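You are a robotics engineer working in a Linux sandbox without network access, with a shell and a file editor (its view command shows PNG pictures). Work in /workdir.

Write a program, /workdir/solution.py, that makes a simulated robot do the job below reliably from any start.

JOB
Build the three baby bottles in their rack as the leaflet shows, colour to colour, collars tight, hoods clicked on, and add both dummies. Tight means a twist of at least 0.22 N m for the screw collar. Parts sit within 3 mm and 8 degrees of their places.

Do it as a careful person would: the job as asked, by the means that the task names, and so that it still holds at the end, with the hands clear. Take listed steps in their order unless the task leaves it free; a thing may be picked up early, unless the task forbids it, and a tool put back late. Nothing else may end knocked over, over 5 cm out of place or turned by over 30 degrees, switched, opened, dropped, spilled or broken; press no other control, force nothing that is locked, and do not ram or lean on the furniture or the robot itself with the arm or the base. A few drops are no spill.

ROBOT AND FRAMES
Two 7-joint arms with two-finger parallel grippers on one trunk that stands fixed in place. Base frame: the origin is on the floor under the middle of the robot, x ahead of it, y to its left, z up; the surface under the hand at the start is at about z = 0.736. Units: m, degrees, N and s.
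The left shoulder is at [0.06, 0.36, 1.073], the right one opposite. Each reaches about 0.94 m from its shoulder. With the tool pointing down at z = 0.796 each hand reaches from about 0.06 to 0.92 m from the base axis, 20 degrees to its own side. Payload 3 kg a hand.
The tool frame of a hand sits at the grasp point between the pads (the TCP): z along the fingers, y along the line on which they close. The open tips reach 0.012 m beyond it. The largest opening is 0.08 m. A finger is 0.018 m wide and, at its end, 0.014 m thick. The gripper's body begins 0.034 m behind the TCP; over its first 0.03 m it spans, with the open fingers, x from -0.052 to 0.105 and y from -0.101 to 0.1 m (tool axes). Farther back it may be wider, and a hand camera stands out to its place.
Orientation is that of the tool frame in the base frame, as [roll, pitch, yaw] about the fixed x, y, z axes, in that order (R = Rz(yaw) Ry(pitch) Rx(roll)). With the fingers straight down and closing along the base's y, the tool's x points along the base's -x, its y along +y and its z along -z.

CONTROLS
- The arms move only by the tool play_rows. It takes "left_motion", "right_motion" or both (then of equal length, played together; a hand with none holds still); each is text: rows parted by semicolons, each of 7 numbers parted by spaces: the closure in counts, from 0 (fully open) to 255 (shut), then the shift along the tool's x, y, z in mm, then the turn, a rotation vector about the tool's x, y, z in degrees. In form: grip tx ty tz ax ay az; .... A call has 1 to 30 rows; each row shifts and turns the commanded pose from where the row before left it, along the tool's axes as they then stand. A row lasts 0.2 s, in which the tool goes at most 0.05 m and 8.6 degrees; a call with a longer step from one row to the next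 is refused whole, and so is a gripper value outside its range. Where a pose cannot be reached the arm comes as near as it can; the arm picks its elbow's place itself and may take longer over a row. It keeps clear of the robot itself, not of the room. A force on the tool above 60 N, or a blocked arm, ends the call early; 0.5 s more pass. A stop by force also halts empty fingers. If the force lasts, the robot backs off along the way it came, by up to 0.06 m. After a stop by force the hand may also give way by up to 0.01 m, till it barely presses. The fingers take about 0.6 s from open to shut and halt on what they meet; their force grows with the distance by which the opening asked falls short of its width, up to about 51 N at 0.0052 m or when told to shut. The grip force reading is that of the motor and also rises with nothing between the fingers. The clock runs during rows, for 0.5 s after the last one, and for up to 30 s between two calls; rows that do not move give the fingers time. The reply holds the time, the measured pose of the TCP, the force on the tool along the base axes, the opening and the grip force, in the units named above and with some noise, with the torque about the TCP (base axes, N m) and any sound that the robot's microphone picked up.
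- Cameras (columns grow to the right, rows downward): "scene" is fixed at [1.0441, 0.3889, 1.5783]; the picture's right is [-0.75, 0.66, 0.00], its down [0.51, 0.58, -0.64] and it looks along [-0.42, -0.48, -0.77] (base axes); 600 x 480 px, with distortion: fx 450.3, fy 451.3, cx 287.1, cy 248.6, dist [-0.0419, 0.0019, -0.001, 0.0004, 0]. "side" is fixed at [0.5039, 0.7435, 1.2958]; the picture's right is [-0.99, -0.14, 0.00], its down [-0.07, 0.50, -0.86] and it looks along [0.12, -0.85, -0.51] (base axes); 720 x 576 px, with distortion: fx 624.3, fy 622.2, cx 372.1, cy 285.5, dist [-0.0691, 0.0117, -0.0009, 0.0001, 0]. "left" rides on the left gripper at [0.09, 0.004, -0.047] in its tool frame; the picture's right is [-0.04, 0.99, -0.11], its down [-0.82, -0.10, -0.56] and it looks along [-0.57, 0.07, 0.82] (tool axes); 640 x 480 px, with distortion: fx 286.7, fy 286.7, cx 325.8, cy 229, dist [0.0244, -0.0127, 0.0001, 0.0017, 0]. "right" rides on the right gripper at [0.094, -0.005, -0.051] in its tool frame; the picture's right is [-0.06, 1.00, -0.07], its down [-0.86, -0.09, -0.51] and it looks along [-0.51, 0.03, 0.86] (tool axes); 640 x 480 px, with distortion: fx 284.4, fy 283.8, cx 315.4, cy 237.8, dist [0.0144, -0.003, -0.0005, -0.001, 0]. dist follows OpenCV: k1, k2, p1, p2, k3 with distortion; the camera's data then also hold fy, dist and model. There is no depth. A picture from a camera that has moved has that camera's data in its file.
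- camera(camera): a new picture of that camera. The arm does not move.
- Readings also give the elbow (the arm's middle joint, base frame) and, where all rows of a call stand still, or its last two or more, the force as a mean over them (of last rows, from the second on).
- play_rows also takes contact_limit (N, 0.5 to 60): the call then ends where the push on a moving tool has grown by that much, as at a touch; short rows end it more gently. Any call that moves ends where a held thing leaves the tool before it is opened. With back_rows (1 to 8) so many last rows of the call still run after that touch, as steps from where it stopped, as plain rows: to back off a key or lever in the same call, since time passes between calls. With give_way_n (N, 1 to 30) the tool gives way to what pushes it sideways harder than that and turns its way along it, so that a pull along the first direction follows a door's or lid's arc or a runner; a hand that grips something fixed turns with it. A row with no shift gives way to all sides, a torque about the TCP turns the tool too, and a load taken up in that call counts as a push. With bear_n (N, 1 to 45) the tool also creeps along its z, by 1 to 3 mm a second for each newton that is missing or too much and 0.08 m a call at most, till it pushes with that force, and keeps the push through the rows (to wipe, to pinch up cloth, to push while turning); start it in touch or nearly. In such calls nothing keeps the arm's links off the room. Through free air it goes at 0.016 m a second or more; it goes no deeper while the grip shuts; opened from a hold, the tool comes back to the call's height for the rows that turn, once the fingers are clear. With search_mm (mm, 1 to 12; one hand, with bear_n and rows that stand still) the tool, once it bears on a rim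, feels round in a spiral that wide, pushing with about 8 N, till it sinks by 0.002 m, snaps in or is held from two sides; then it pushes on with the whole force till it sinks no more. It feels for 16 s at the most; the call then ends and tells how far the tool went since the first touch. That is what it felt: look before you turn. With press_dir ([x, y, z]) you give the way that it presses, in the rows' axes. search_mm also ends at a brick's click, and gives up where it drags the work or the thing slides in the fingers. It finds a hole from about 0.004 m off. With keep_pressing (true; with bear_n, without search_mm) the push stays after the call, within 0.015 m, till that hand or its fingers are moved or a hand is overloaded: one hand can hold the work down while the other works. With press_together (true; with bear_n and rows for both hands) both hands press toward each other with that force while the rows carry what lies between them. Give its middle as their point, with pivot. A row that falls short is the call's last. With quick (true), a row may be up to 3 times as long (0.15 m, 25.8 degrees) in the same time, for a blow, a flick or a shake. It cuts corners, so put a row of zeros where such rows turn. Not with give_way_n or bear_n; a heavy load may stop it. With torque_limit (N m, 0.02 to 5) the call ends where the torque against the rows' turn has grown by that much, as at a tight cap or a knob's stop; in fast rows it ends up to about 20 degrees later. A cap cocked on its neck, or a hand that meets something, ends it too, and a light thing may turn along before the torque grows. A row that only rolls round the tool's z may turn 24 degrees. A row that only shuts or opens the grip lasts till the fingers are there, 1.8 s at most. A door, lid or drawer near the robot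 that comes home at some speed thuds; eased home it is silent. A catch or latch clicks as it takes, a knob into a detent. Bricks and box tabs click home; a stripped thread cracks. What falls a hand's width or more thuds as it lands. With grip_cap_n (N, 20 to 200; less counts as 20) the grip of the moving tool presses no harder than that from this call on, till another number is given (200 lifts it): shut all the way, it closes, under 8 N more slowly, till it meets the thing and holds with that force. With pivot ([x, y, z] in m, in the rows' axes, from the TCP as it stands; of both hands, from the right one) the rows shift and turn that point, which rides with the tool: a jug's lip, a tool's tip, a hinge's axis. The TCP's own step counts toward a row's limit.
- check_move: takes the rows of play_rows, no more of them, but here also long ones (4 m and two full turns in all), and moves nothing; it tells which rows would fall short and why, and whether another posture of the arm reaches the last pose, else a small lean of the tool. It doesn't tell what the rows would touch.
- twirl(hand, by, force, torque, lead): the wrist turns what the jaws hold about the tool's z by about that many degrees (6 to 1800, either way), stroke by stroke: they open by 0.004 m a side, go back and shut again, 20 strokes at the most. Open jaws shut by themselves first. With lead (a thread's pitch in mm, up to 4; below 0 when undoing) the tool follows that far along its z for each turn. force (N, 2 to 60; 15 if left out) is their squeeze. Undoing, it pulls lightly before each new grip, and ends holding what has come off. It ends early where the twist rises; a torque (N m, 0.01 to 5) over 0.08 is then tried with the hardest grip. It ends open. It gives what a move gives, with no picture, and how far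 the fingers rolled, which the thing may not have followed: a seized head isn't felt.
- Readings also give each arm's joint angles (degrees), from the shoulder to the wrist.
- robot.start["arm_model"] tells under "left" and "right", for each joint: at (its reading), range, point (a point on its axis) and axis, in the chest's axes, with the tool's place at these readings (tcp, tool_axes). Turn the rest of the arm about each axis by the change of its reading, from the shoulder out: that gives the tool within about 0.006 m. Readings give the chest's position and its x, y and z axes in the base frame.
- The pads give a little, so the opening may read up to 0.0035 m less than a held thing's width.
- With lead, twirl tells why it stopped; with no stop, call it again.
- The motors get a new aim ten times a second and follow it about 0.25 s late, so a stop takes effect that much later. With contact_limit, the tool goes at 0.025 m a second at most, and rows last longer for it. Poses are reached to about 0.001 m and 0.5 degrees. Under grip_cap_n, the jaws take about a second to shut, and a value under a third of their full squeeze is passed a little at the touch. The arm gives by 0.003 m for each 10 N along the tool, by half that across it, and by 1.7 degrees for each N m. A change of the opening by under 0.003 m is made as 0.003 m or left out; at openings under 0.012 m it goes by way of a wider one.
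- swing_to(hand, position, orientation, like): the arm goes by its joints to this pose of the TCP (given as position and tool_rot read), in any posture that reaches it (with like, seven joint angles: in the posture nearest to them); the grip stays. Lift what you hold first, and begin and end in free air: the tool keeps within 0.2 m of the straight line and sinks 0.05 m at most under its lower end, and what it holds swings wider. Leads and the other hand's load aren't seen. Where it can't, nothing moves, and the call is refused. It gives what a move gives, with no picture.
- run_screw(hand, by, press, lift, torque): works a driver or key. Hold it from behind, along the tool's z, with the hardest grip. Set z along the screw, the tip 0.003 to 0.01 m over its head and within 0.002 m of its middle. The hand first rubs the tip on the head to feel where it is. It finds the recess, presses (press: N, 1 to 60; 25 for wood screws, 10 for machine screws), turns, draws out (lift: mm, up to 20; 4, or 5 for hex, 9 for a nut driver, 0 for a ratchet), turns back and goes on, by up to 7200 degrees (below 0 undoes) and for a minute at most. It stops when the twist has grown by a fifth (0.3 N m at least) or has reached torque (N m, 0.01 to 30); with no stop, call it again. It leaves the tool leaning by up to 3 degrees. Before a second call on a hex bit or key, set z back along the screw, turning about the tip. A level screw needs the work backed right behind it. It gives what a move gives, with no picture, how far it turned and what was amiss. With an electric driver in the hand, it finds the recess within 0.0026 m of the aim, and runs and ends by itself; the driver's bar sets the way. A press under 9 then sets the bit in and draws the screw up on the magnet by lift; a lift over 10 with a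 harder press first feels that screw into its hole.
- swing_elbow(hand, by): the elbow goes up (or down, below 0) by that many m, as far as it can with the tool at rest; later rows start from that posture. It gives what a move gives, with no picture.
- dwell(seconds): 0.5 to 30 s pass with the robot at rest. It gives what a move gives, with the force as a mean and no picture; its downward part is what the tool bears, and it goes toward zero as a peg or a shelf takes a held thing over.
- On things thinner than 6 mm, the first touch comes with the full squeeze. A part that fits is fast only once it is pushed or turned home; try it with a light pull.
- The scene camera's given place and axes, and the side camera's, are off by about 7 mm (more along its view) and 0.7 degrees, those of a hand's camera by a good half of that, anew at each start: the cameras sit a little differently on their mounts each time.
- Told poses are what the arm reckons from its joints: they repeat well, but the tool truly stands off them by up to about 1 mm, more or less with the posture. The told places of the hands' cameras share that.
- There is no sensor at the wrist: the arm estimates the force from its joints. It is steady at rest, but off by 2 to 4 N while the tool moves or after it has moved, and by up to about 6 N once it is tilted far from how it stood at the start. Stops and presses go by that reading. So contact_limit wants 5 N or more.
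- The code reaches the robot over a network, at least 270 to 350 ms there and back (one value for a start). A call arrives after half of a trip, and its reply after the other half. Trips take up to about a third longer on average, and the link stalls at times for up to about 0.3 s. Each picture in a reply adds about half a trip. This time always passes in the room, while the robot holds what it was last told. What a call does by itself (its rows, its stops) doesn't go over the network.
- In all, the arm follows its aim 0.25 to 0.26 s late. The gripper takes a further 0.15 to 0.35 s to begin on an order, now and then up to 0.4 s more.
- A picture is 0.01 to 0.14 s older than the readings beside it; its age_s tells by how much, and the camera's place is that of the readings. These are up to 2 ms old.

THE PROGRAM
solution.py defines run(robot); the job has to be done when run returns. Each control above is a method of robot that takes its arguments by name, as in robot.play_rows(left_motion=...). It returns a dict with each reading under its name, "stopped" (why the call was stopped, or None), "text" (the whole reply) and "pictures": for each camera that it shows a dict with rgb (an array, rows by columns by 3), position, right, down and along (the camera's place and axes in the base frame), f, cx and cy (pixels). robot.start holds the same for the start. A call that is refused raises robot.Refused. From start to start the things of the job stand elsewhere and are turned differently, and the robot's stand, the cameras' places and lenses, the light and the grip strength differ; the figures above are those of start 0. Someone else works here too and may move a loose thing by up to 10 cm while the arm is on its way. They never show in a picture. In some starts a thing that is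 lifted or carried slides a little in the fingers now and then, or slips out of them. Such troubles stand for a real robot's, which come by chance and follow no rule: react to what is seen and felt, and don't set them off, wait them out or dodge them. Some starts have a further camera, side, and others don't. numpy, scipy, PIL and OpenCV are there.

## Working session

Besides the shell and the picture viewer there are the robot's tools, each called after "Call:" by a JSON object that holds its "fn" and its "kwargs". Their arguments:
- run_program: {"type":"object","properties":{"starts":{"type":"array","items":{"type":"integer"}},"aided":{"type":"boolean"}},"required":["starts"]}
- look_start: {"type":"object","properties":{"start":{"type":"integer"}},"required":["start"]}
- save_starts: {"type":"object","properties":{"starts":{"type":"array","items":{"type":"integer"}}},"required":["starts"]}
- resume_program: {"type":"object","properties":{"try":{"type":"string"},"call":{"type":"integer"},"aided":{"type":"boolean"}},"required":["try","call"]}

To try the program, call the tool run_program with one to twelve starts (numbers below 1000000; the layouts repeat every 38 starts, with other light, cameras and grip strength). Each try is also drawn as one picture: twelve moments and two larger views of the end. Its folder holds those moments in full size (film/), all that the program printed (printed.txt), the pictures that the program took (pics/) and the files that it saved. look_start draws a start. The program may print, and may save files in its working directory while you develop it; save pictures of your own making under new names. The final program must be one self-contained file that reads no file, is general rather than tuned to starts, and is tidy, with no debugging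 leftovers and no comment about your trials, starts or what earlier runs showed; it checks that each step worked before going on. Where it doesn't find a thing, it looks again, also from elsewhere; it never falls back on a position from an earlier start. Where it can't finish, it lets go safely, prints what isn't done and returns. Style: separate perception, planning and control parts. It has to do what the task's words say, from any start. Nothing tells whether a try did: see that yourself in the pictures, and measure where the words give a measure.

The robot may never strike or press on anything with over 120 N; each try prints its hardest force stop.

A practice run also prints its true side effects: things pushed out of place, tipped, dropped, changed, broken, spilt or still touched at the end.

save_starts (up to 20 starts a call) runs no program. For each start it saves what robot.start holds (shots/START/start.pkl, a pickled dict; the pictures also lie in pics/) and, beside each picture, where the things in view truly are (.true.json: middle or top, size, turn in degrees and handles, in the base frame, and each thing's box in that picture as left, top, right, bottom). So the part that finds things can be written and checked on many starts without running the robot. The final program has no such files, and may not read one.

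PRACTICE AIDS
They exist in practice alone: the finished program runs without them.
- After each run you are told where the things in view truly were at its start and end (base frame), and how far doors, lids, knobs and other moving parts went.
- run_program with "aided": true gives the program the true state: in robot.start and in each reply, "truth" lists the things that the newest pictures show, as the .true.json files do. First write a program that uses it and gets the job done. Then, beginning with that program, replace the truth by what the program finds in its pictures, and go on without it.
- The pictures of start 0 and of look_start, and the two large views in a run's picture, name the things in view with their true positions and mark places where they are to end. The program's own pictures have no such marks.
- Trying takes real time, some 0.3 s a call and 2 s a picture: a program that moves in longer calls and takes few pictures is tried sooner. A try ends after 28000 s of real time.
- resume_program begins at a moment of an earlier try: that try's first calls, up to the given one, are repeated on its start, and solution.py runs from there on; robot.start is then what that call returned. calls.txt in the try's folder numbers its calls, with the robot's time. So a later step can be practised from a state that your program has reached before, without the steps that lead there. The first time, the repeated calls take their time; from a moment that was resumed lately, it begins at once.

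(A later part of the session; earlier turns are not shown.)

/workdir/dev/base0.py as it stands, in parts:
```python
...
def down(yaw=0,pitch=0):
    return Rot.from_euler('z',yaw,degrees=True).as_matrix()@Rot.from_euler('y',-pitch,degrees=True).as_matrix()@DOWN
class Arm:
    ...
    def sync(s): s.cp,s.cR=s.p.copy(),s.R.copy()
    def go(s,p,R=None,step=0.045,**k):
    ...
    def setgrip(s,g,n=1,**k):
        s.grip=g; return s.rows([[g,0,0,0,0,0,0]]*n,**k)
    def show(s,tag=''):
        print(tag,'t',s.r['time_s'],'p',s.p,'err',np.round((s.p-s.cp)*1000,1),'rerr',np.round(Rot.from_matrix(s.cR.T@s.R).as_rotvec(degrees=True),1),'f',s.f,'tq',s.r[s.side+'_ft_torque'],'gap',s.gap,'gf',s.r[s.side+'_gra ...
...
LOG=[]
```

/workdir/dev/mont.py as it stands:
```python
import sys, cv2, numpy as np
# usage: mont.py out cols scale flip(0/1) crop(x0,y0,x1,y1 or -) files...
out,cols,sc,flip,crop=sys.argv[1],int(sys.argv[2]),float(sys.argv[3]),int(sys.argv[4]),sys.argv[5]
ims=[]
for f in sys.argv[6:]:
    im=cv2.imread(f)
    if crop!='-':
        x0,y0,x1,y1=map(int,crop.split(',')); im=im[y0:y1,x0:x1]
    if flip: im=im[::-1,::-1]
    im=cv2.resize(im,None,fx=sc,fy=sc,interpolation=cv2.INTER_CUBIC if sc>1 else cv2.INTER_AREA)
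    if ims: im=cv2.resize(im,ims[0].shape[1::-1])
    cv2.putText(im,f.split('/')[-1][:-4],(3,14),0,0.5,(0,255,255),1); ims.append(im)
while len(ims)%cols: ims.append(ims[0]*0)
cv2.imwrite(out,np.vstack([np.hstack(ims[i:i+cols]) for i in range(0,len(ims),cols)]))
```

View /workdir/pics/m.png

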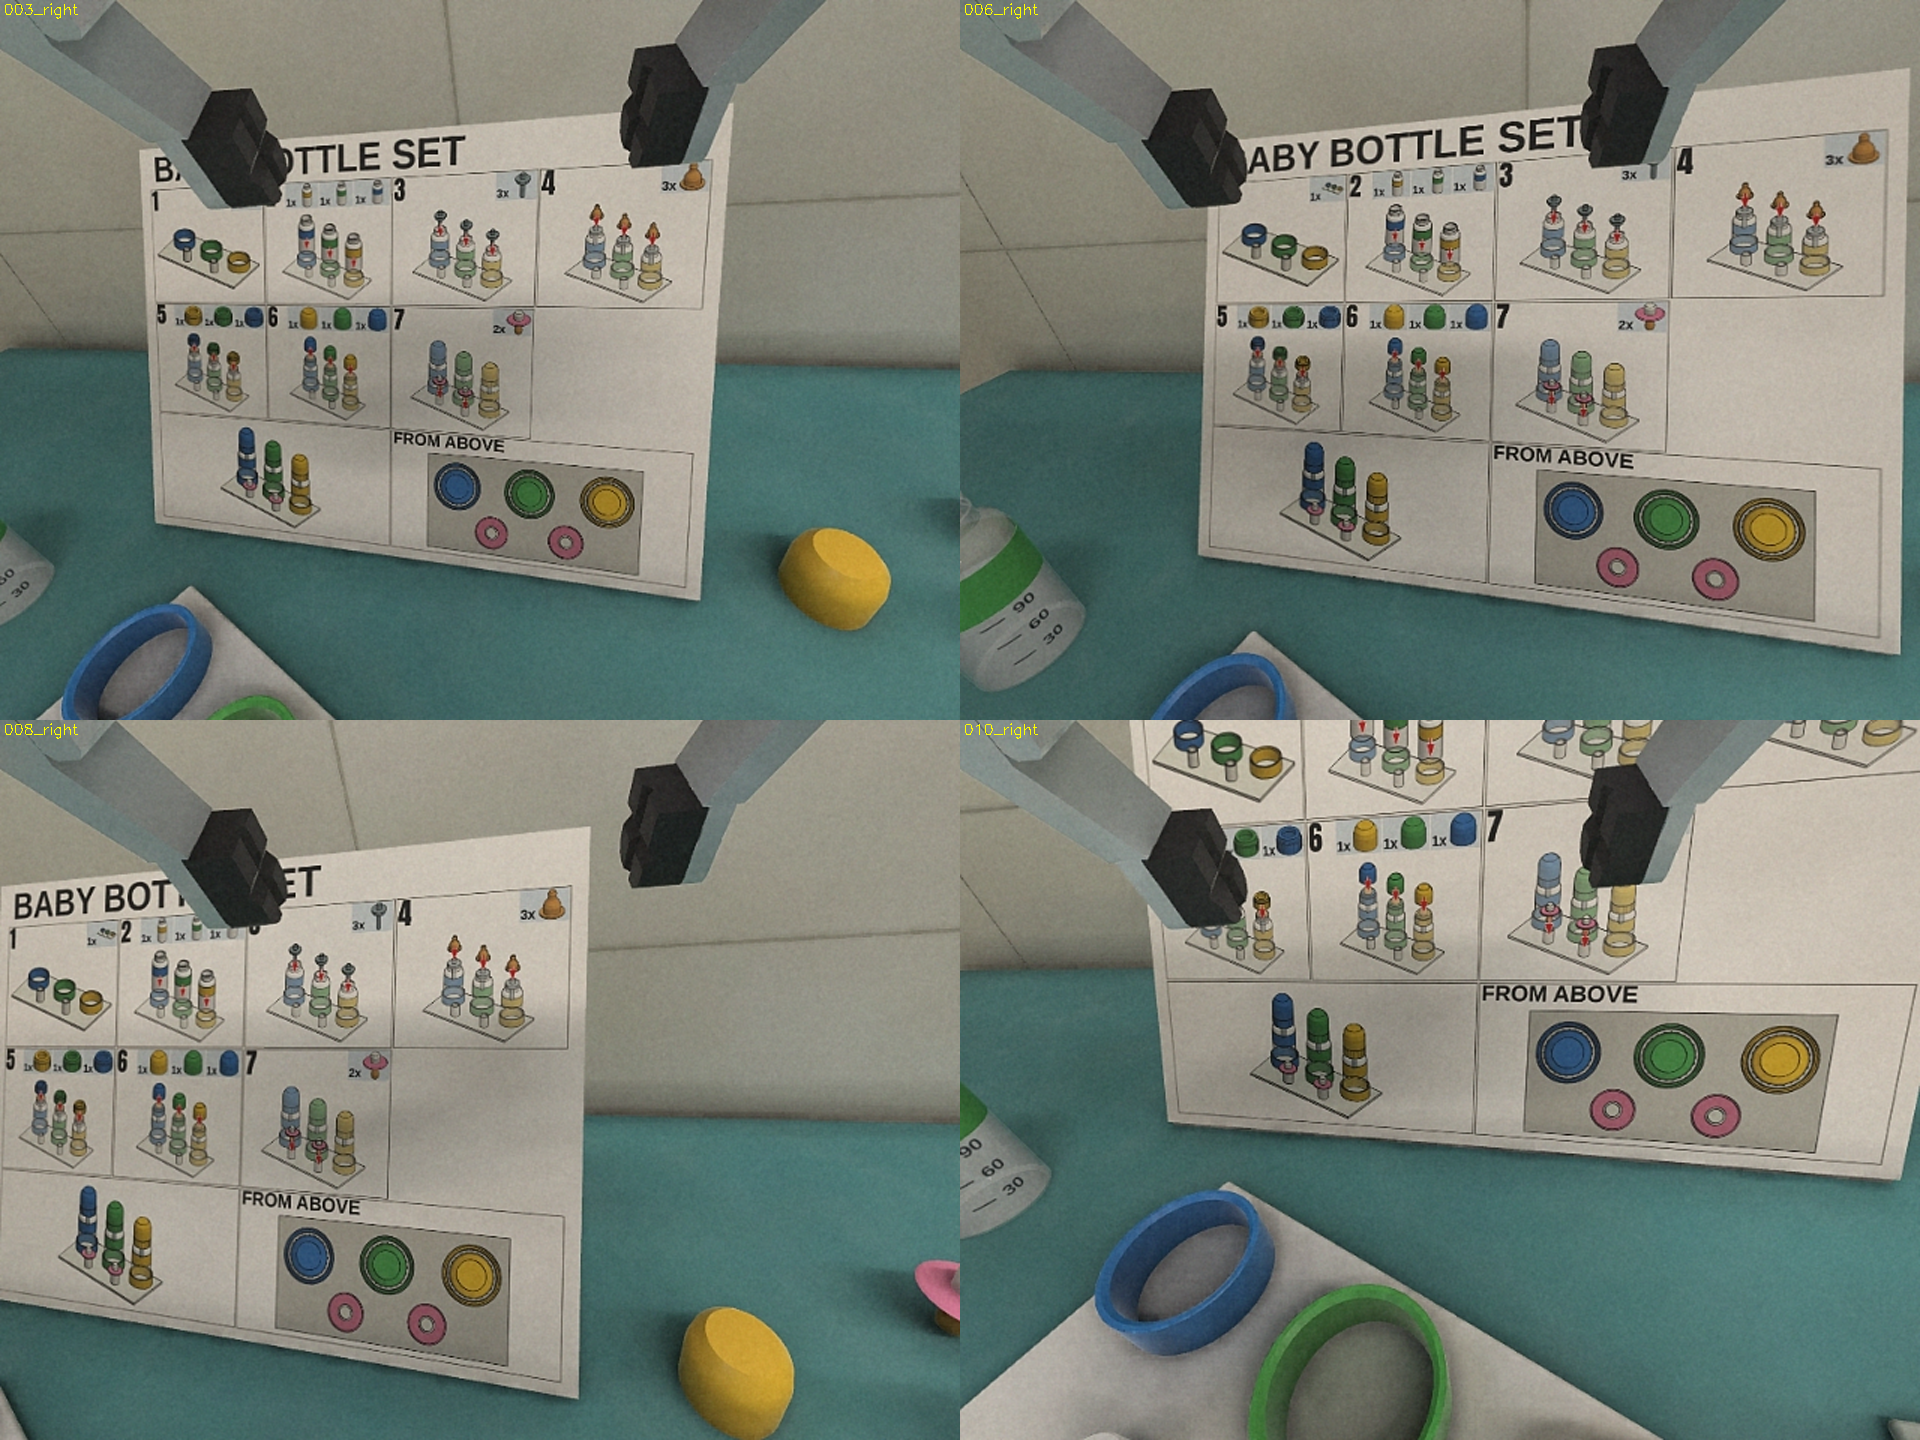

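```bash
cd /workdir; P=runs/005_start0/pics; python3 dev/mont.py pics/m.png 3 1 1 - $P/016_right.png $P/020_right.png $P/028_right.png $P/035_right.png $P/043_right.png $P/050_right.png $P/058_left.png $P/060_left.png $P/045_right.png
```

```text
(no output)
```

View /workdir/pics/m.png

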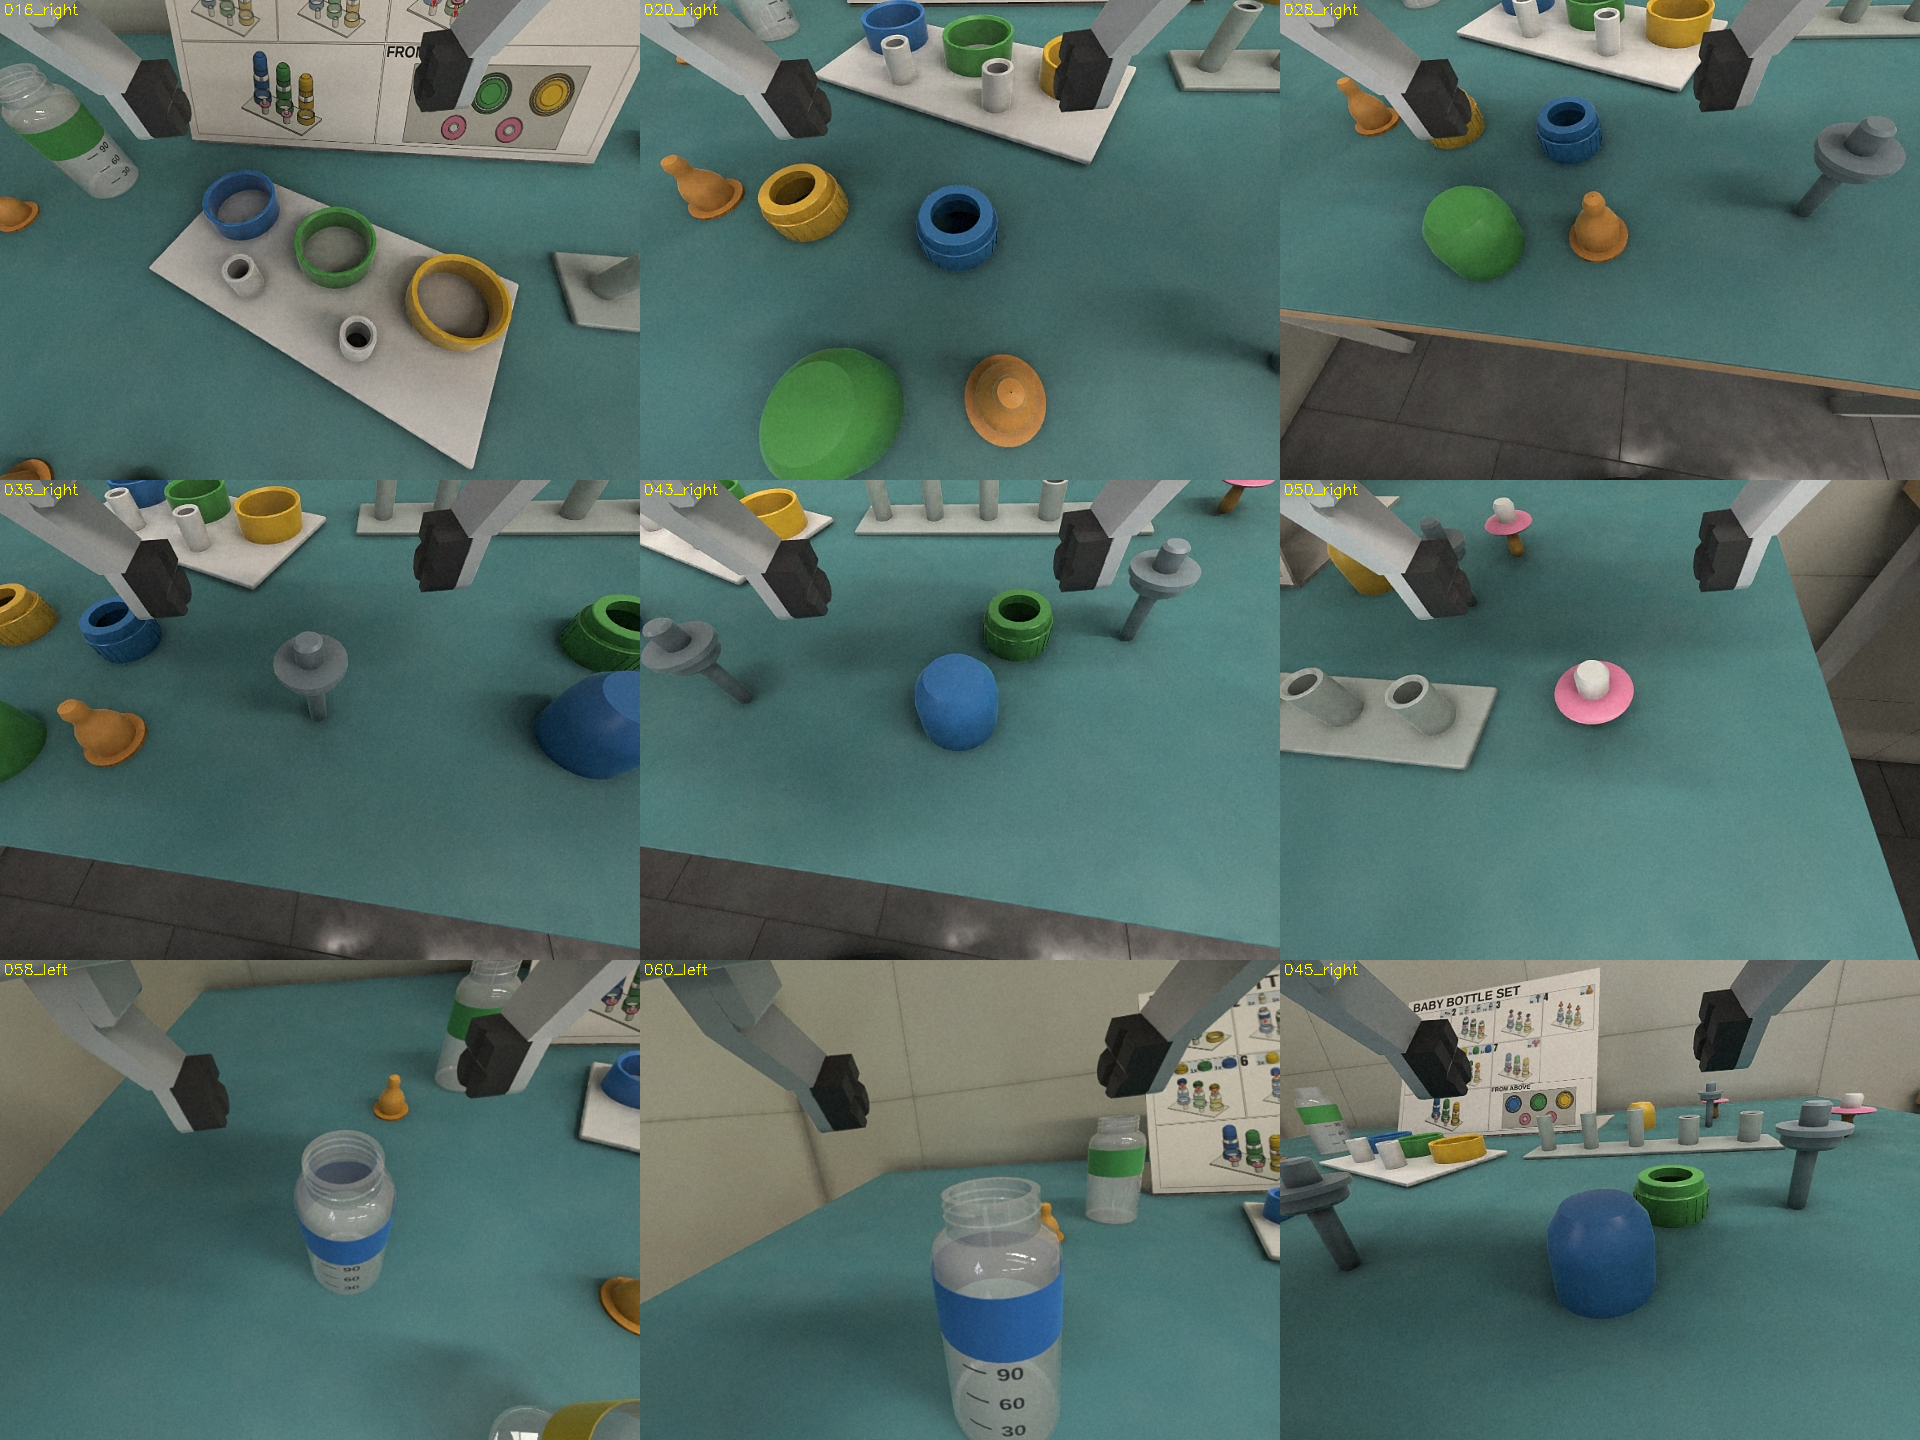

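```bash
cd /workdir; cat > dev/leaf.py <<'E'
import cv2, numpy as np, pickle
im=cv2.imread('runs/005_start0/pics/006_right.png')[::-1,::-1].copy()
src=(np.array([[1213,140],[1910,69],[1900,654],[1198,555]],np.float32)-[960,0])/1.5
W,H=600,400
Hm=cv2.getPerspectiveTransform(src.astype(np.float32),np.float32([[0,0],[W,0],[W,H],[0,H]]))
ref=cv2.warpPerspective(im,Hm,(W,H),flags=cv2.INTER_CUBIC)
sift=cv2.AffineFeature_create(cv2.SIFT_create(),3)
k0,d0=sift.detectAndCompute(cv2.GaussianBlur(cv2.cvtColor(ref,6),(0,0),1.0),None)
s2=cv2.SIFT_create(contrastThreshold=0.02)
fl=cv2.FlannBasedMatcher(); fl.add([d0]); fl.train()
outs=[]
for s in range(38):
    st=pickle.load(open(f'shots/{s}/start.pkl','rb')); best=(0,ref*0)
    for c,p in st['pictures'].items():
        I=cv2.resize(p['rgb'][...,::-1],None,fx=2,fy=2,interpolation=cv2.INTER_CUBIC)
        k,d=s2.detectAndCompute(cv2.cvtColor(I,6),None)
        m=[x for x in fl.match(d) if x.distance<200]
        if len(m)<10: continue
        A=np.float32([k[x.queryIdx].pt for x in m]);B=np.float32([k0[x.trainIdx].pt for x in m])
        h,inl=cv2.findHomography(B,A,cv2.USAC_MAGSAC,4,maxIters=20000)
        if h is not None and inl.sum()>best[0]: best=(inl.sum(),cv2.warpPerspective(I,np.linalg.inv(h),(W,H)))
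    o=cv2.resize(best[1][40:260],(400,147),interpolation=cv2.INTER_AREA); o=np.clip(o*(220/np.maximum(1,np.percentile(o,70,axis=(0,1)))),0,255).astype(np.uint8); cv2.putText(o,str(s),(350,130),0,0.7,(0,0,255),2); outs.append(o)
outs+=[outs[0]*0]*2
cv2.imwrite('pics/m.png',np.vstack([np.hstack(outs[i:i+4]) for i in range(0,40,4)]))
E
python3 dev/leaf.py
```

```text
(no output)
```

View /workdir/pics/m.png

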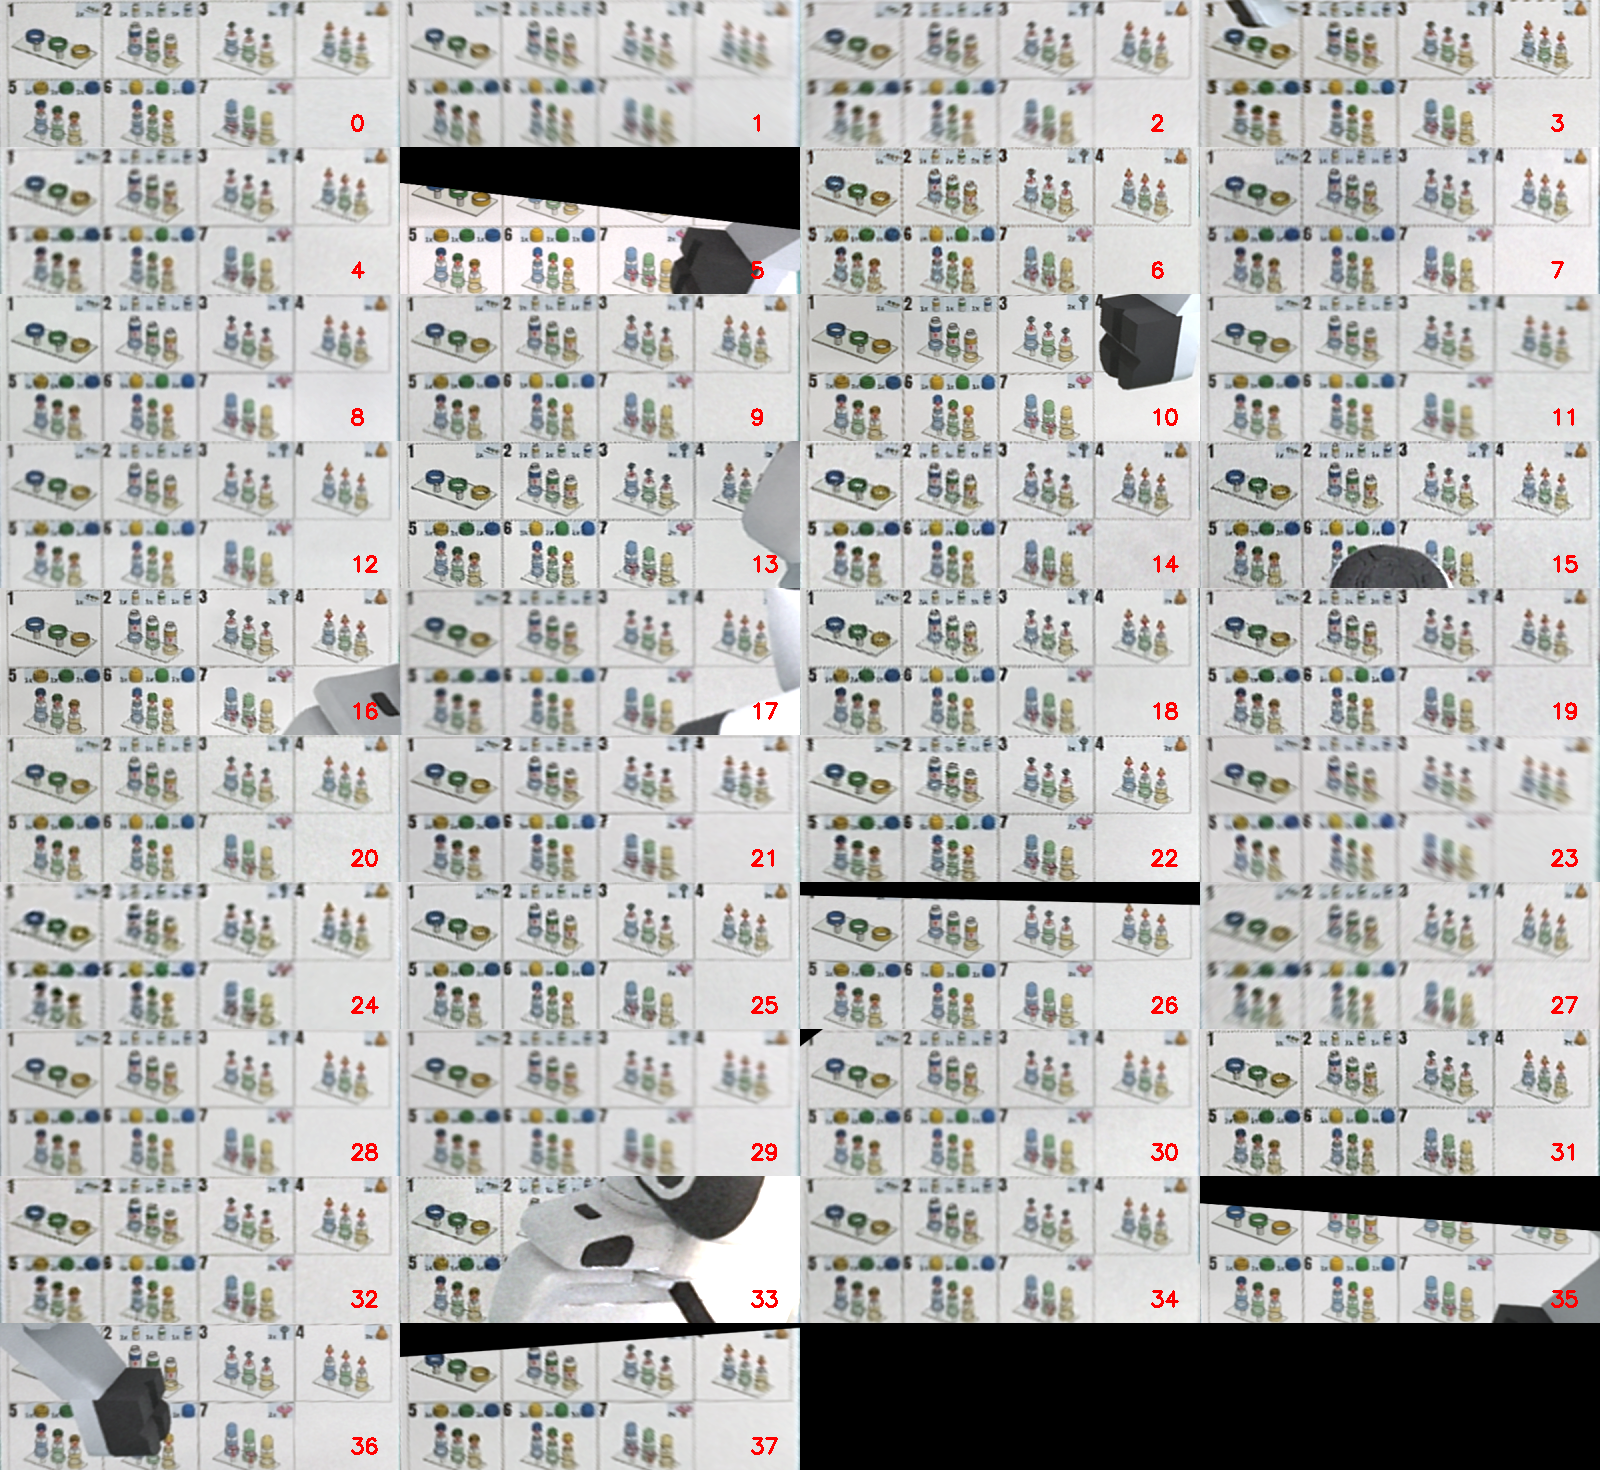

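Call:
{"fn": "save_starts", "kwargs": {"starts": [38,39,40,42,48,51,53,73,76,80,86,89]}}

```text
shots/38: start.pkl, pics/000_scene.true.json, pics/000_right.true.json, pics/000_left.true.json, pics/000_side.true.json
shots/39: start.pkl, pics/000_scene.true.json, pics/000_right.true.json, pics/000_left.true.json, pics/000_side.true.json
shots/40: start.pkl, pics/000_scene.true.json, pics/000_right.true.json, pics/000_left.true.json, pics/000_side.true.json
shots/42: start.pkl, pics/000_scene.true.json, pics/000_right.true.json, pics/000_left.true.json, pics/000_side.true.json
shots/48: start.pkl, pics/000_scene.true.json, pics/000_right.true.json, pics/000_left.true.json, pics/000_side.true.json
shots/51: start.pkl, pics/000_scene.true.json, pics/000_right.true.json, pics/000_left.true.json, pics/000_side.true.json
shots/53: start.pkl, pics/000_scene.true.json, pics/000_right.true.json, pics/000_left.true.json, pics/000_side.true.json
shots/73: start.pkl, pics/000_scene.true.json, pics/000_right.true.json, pics/000_left.true.json, pics/000_side.true.json
shots/76: start.pkl, pics/000_scene.true.json, pics/000_right.true.json, pics/000_left.true.json, pics/000_side.true.json
shots/80: start.pkl, pics/000_scene.true.json, pics/000_right.true.json, pics/000_left.true.json, pics/000_side.true.json
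shots/86: start.pkl, pics/000_scene.true.json, pics/000_right.true.json, pics/000_left.true.json, pics/000_side.true.json
shots/89: start.pkl, pics/000_scene.true.json, pics/000_right.true.json, pics/000_left.true.json, pics/000_side.true.json
```

```bash
cd /workdir; cat > dev/truth.py <<'E'
import pickle, json, glob, numpy as np
def things(s):
    T={}
    for f in sorted(glob.glob(f'/workdir/shots/{s}/pics/*.true.json')):
        for t in json.load(open(f))['things']:
            T[(t['name'],tuple(t['centre']))]=t
    return list(T.values())
E
cd dev; python3 -c "
from truth import *
for s in [0,38,76,4,42,80,10,48,86,13,51,89,15,53,35,73]:
    T=things(s); print(s,T[0]['size'],T[0]['yaw'],[t['centre'] for t in T[:4]],[(t['name'],t['tilt']) for t in T if t['tilt']>1])
"
```

```text
0 [0.255, 0.121, 0.036] -124.0 [[0.717, -0.033, 0.754], [0.643, 0.313, 0.788], [0.76, -0.448, 0.766], [0.808, 0.25, 0.754]] []
38 [0.255, 0.121, 0.036] -124.0 [[0.717, -0.033, 0.754], [0.643, 0.313, 0.788], [0.76, -0.448, 0.766], [0.808, 0.25, 0.754]] []
76 [0.255, 0.121, 0.036] -124.0 [[0.717, -0.033, 0.754], [0.643, 0.313, 0.788], [0.76, -0.448, 0.766], [0.808, 0.25, 0.754]] []
4 [0.259, 0.124, 0.036] -85.0 [[0.664, 0.034, 0.755], [0.621, 0.406, 0.791], [0.935, -0.282, 0.768], [0.715, 0.464, 0.756]] [('baby dummy', 70)]
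42 [0.259, 0.124, 0.036] -85.0 [[0.664, 0.033, 0.755], [0.621, 0.406, 0.791], [0.935, -0.282, 0.768], [0.715, 0.464, 0.756]] [('baby dummy', 131)]
80 [0.259, 0.124, 0.036] -85.0 [[0.664, 0.034, 0.755], [0.621, 0.406, 0.791], [0.935, -0.282, 0.768], [0.715, 0.464, 0.756]] [('baby dummy', 131)]
10 [0.239, 0.114, 0.034] -99.0 [[0.593, -0.122, 0.749], [0.738, 0.193, 0.781], [0.486, -0.414, 0.76], [0.715, -0.069, 0.749]] [('air vent', 75)]
48 [0.239, 0.114, 0.034] -99.0 [[0.593, -0.122, 0.749], [0.738, 0.193, 0.781], [0.486, -0.414, 0.76], [0.715, -0.069, 0.749]] [('air vent', 75)]
86 [0.239, 0.114, 0.034] -99.0 [[0.593, -0.122, 0.749], [0.738, 0.193, 0.781], [0.486, -0.414, 0.76], [0.715, -0.069, 0.749]] [('air vent', 81)]
13 [0.256, 0.122, 0.036] -80.0 [[0.567, -0.142, 0.757], [0.427, -0.008, 0.792], [0.369, -0.258, 0.769], [0.698, 0.03, 0.757]] [('baby dummy', 60)]
51 [0.256, 0.122, 0.036] -80.0 [[0.567, -0.142, 0.757], [0.427, -0.008, 0.792], [0.369, -0.258, 0.769], [0.698, 0.03, 0.757]] [('baby dummy', 70)]
89 [0.256, 0.122, 0.036] -80.0 [[0.567, -0.142, 0.757], [0.427, -0.008, 0.792], [0.369, -0.258, 0.769], [0.698, 0.03, 0.757]] [('baby dummy', 70)]
15 [0.253, 0.121, 0.036] -101.0 [[0.579, -0.131, 0.75], [0.545, 0.079, 0.784], [0.506, -0.661, 0.762], [0.734, 0.32, 0.751]] [('baby dummy', 60)]
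53 [0.253, 0.121, 0.036] -101.0 [[0.579, -0.131, 0.75], [0.545, 0.079, 0.784], [0.506, -0.661, 0.762], [0.734, 0.32, 0.751]] [('baby dummy', 60)]
35 [0.248, 0.118, 0.035] 97.0 [[0.584, 0.256, 0.761], [0.373, 0.25, 0.795], [0.791, -0.076, 0.773], [0.46, 0.639, 0.762]] [('baby dummy', 70)]
73 [0.248, 0.118, 0.035] 97.0 [[0.584, 0.256, 0.761], [0.373, 0.25, 0.795], [0.791, -0.076, 0.773], [0.46, 0.639, 0.762]] [('baby dummy', 132)]
```

```bash
cd /workdir/dev; cat > fallen.py <<'E'
from truth import *
import cv2
def proj(p,X):
    d=np.atleast_2d(X)-p['position']; c=d@np.array([p['right'],p['down'],p['along']]).T
    K=np.array([[p['f'],0,p['cx']],[0,p['fy'],p['cy']],[0,0,1]])
    return cv2.projectPoints(c,np.zeros(3),np.zeros(3),K,p['dist'])[0][:,0],c[:,2]
if __name__=='__main__':
  rows=[]
  for s in [4,42,10,86,13,51,15,35,73]:
    st=pickle.load(open(f'../shots/{s}/start.pkl','rb')); t=[t for t in things(s) if t['tilt']>5][0]; row=[]
    print(s,t['centre'],t['tilt'],t['yaw'],things(s)[0]['foot_top_z'])
    for c in ['scene','side','right']:
        p=st['pictures'][c]; uv,z=proj(p,t['centre']); w=int(abs(0.16*p['f']/z[0])); w=min(w,300)
        im=cv2.getRectSubPix(p['rgb'][...,::-1].copy(),(w,w),tuple(map(float,np.clip(uv[0],0,[p['rgb'].shape[1]-1,p['rgb'].shape[0]-1]))))
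        row.append(cv2.resize(im,(200,200),interpolation=cv2.INTER_CUBIC))
    rows.append(np.vstack(row))
  cv2.imwrite('../pics/m.png',np.hstack(rows))
E
python3 fallen.py
```

```text
4 [0.829, -0.358, 0.754] 70 150.0 [0.737, 0.774]
42 [0.867, -0.349, 0.756] 131 61.0 [0.737, 0.774]
10 [0.565, -0.318, 0.743] 75 -83.0 [0.732, 0.766]
86 [0.588, -0.333, 0.745] 81 -117.0 [0.732, 0.766]
13 [0.499, -0.645, 0.753] 60 -71.0 [0.739, 0.775]
51 [0.501, -0.615, 0.755] 70 -62.0 [0.739, 0.775]
15 [0.608, -0.61, 0.746] 60 17.0 [0.732, 0.768]
35 [0.758, -0.201, 0.76] 70 29.0 [0.744, 0.779]
73 [0.785, -0.186, 0.762] 132 -141.0 [0.744, 0.779]
```

View /workdir/pics/m.png

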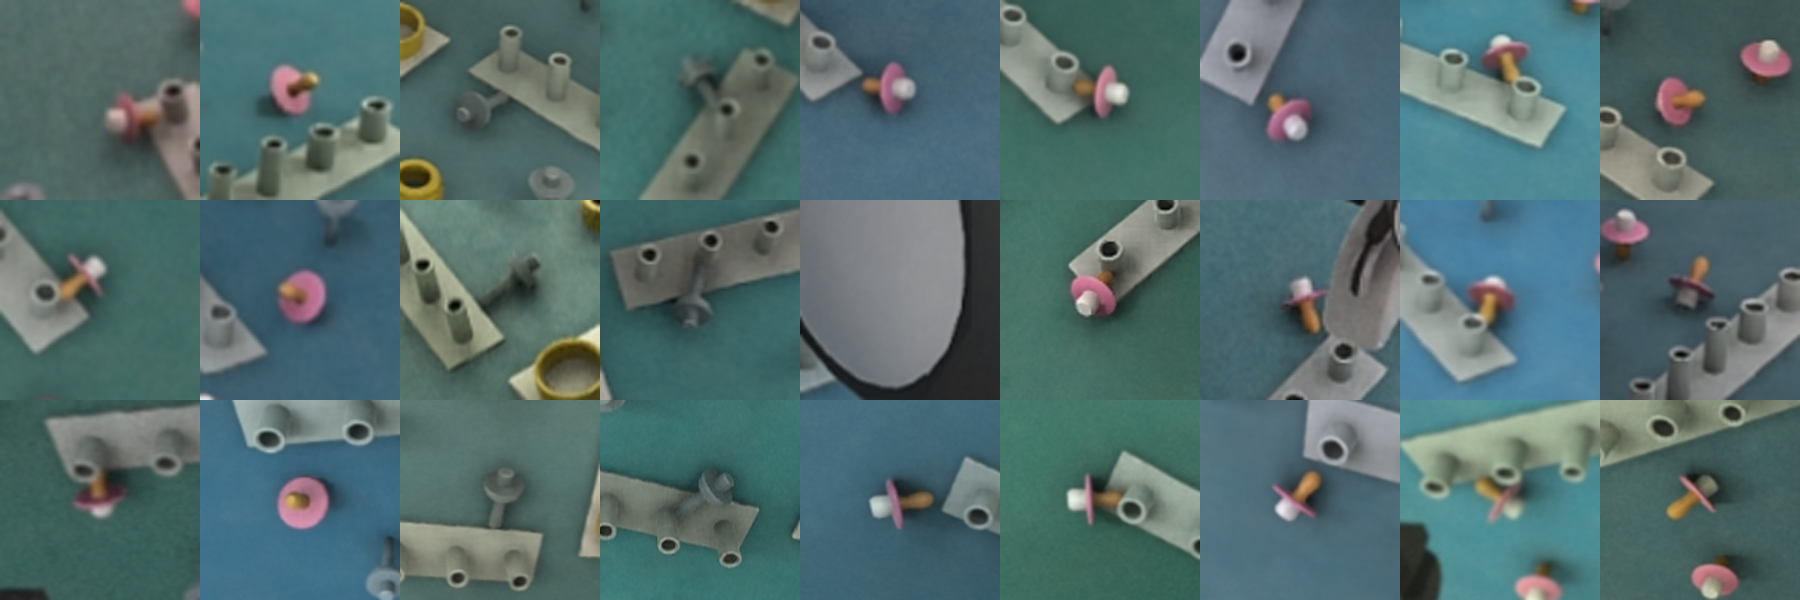

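```bash
cd /workdir; cat > dev/e2.py <<'E'
def run(robot):
    L=Arm(robot,'left');R=Arm(robot,'right')
    def look(A,target,dist,yaw,pitch,tag):
        pic=robot.start['pictures'][A.side]; R0=Rot.from_euler('xyz',robot.start[A.side+'_tool_rot'],degrees=True).as_matrix()
        c=R0.T@(pic['position']-robot.start[A.side+'_position']); a=R0.T@pic['along']
        Q=down(yaw,pitch); p=np.array(target)-Q@(c+a*dist)
        A.go(p,Q); r=A.pic(); r['tag']=tag
        if np.linalg.norm(A.p-p)>0.003: A.show(tag); A.sync()
    L.go([0.45,0.45,1.05],down(0))
    for yaw,pitch in [(0,0),(45,0),(90,0),(135,0),(60,-30),(0,-30),(-45,0),(-75,0),(20,25)]:
        look(R,[0.717,-0.033,0.76],0.24,yaw,pitch,'rack')
    R.go([0.6,-0.2,0.95],down(0))
    for tag,t,y0 in [('collar',[0.503,-0.333,0.75],0),('vent',[0.76,-0.448,0.775],-10),('dummy',[0.638,-0.545,0.76],-20),('hood',[0.78,-0.35,0.76],0),('teat',[0.6,0.147,0.755],40)]:
        for yaw,pitch,d in [(0,-25,0.2),(60,0,0.18),(-60,0,0.18),(0,0,0.16),(0,25,0.15),(0,42,0.16)]:
            if tag=='collar' and pitch>30: continue
            if tag=='hood' and yaw>30: continue
            if tag=='teat' and yaw!=0: continue
            look(R,t,d,y0+yaw,pitch,tag)
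        R.go(R.cp+[0,0,0.12],down(y0))
    R.go([0.45,-0.45,1.05],down(0))
    for yaw,pitch in [(0,0),(-45,0),(-90,0),(-135,0),(-60,-30),(0,-30),(45,0),(-20,25)]:
        look(L,[0.717,-0.033,0.76],0.27,yaw,pitch,'rack')
    L.go([0.6,0.3,1.0],down(0))
    for yaw,pitch,d in [(0,-25,0.22),(60,0,0.21),(-60,0,0.21),(0,0,0.19),(-30,25,0.18),(-30,42,0.18)]:
        look(L,[0.643,0.313,0.81],d,yaw,pitch,'bottle')
    L.go([0.6,0.3,1.0],down(0))
    for g in (100,200,255,0):
        L.setgrip(g); L.show(); r=L.pic(); r['tag']='grip%d'%g
    for yaw in (0,90,180):
        L.go([0.55,0.35,1.05],down(-yaw+0.01)); r=robot.camera(camera='side'); r['tool']=('left',L.p,L.R); r['tag']='hand'; LOG.append(r)
    pickle.dump(LOG,open('log.pkl','wb'))
E
cat dev/base0.py dev/e2.py > solution.py
```

```text
(no output)
```

Call:
{"fn": "run_program", "kwargs": {"starts": [0], "aided": true}}

```text
start 0: the program ran to its end; ended at 186 s after 122 calls; force stops 0; side effects: none; picture: runs/007_start0/film.png
truly, at the start (base frame, m): bottle rack middle [0.717, -0.033, 0.754], turned -124.0 degrees; baby bottle middle [0.643, 0.313, 0.788], turned -97.0 degrees; air vent middle [0.76, -0.448, 0.766], turned -80.0 degrees; bottle teat middle [0.808, 0.25, 0.754], turned -89.0 degrees; baby bottle middle [0.844, 0.171, 0.788], turned -22.0 degrees; air vent middle [0.47, -0.152, 0.766], turned 136.0 degrees; bottle teat middle [0.6, 0.147, 0.754], turned -129.0 degrees; baby bottle middle [0.53, 0.232, 0.788], turned -140.0 degrees; air vent middle [0.493, -0.406, 0.766], turned -17.0 degrees; bottle teat middle [0.466, -0.031, 0.754], turned 137.0 degrees; baby dummy middle [0.827, -0.481, 0.757], turned -109.0 degrees; baby dummy middle [0.638, -0.545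, 0.757], turned 145.0 degrees; screw collar middle [0.551, -0.016, 0.748], turned -108.0 degrees; bottle hood middle [0.442, -0.29, 0.756], turned -34.0 degrees; screw collar middle [0.503, -0.333, 0.748], turned -106.0 degrees; bottle hood middle [0.466, 0.036, 0.756], turned 176.0 degrees
truly, at the end (base frame, m): bottle rack middle [0.717, -0.033, 0.754], turned -124.0 degrees; baby bottle middle [0.643, 0.313, 0.788], turned -97.0 degrees; air vent middle [0.76, -0.448, 0.766], turned -80.0 degrees; bottle teat middle [0.808, 0.25, 0.754], turned -89.0 degrees; baby bottle middle [0.844, 0.171, 0.788], turned -22.0 degrees; air vent middle [0.47, -0.152, 0.766], turned 136.0 degrees; bottle teat middle [0.6, 0.147, 0.754], turned -129.0 degrees; baby bottle middle [0.53, 0.232, 0.788], turned -140.0 degrees; air vent middle [0.493, -0.406, 0.766], turned -17.0 degrees; bottle teat middle [0.466, -0.031, 0.754], turned 137.0 degrees; baby dummy middle [0.827, -0.481, 0.757], turned -109.0 degrees; baby dummy middle [0.638, -0.545, 0.757], turned 145.0 degrees; screw collar middle [0.551, -0.016, 0.748], turned -108.0 degrees; bottle hood middle [0.442, -0.29, 0.756], turned -34.0 degrees; screw collar middle [0.503, -0.333, 0.748], turned -106.0 degrees; bottle hood middle [0.466, 0.036, 0.756], turned 176.0 degrees
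rack t 15.4 p [ 0.7407 -0.0168  0.912 ] err [ -3.8 -28.3   2.9] rerr [  8.7 -11.4 -32.4] f [-0.8 -2.2  1. ] tq [0.08, -0.17, 0.11] gap 0.08 gf 0.0 q [ 26.4  71.4  14.3  26.6 -25.9  95.2 -60.9]
rack t 17.1 p [ 0.74   -0.0185  0.9114] err [-29.3  16.    2.3] rerr [ 33.1  -6.1 -86.2] f [-0.4 -1.6  1. ] tq [0.01, -0.21, 0.03] gap 0.08 gf 0.1 q [ 26.5  71.8  13.9  25.9 -25.4  95.8 -60.2]
vent t 51.0 p [ 0.7737 -0.4441  0.8944] err [-28.8  11.7   6.1] rerr [ 0.3 -2.2 -0.9] f [-0.1 -0.5  1.2] tq [-0.03, -0.08, -0.06] gap 0.08 gf 0.1 q [ -1.4  72.3 -20.4  27.2  19.1 104.9  -1.7]
hood t 92.2 p [ 0.7854 -0.3779  0.8878] err [-37.8 -27.6  14.5] rerr [-0.8 -4.2  3.1] f [1.1 1.  1.6] tq [-0.12, -0.07, 0.11] gap 0.08 gf 0.1 q [ 10.8  75.5 -45.4  29.   41.1 104.3  -6.6]
teat t 108.3 p [0.6518 0.0657 0.8846] err [  18.5 -108.8   16.3] rerr [-1.7 -4.7  8. ] f [ 0.6 -0.7 -0.5] tq [0.02, -0.01, 0.21] gap 0.08 gf 0.0 q [ 44.   74.5 -31.2  26.7  28.3 102.5  -1.4]
rack t 135.7 p [ 0.7298 -0.0164  0.9392] err [17.  55.  -3.4] rerr [-10.8 -14.   39.5] f [-0.4  1.9 -0.4] tq [-0.22, 0.05, -0.09] gap 0.08 gf 0.1 q [ 28.4  71.   16.3  23.7 -25.8  96.1 -66.5]
rack t 137.4 p [ 0.7285 -0.0156  0.9379] err [-19.7  40.3  -4.7] rerr [-33.7  -7.4  94. ] f [ 1.1  0.9 -0.5] tq [-0.1, 0.14, 0.07] gap 0.08 gf 0.1 q [ 28.7  68.9  13.   27.4 -22.5  94.7 -65.7]
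rack t 142.6 p [ 0.6835 -0.0903  0.9338] err [-4.2  4.3  0.1] rerr [-0.   0.3  2.7] f [ 0.7 -0.3  1.8] tq [-0.02, 0.09, -0.03] gap 0.08 gf 0.2 q [ 44.5  51.  -14.5  62.3  12.4  68.2  72.9]
 t 169.8 p [0.6004 0.3003 1.001 ] err [0.4 0.3 1. ] rerr [-0.1 -0.1 -0. ] f [ 0.5 -0.8 -1.1] tq [-0.05, 0.13, -0.16] gap 0.049 gf 0.1 q [  4.5   3.9   1.9 124.7  -0.3  51.4   6.5]
 t 171.7 p [0.6004 0.3003 1.001 ] err [0.4 0.3 1. ] rerr [-0.1 -0.1 -0. ] f [ 0.5 -0.9 -1.1] tq [-0.06, 0.13, -0.16] gap 0.017 gf 0.1 q [  4.5   3.9   1.9 124.7  -0.3  51.4   6.5]
 t 173.6 p [0.6004 0.3003 1.001 ] err [0.4 0.3 1. ] rerr [-0.1 -0.1 -0. ] f [ 0.5 -0.8 -1.1] tq [-0.06, 0.13, -0.16] gap 0.0 gf 39.5 q [  4.5   3.9   1.9 124.7  -0.3  51.4   6.5]
 t 176.3 p [0.6004 0.3003 1.001 ] err [0.4 0.3 1. ] rerr [-0.1 -0.1 -0. ] f [ 0.6 -0.9 -1.1] tq [-0.06, 0.14, -0.17] gap 0.0798 gf 0.1 q [  4.5   3.9   1.9 124.7  -0.3  51.4   6.5]
```

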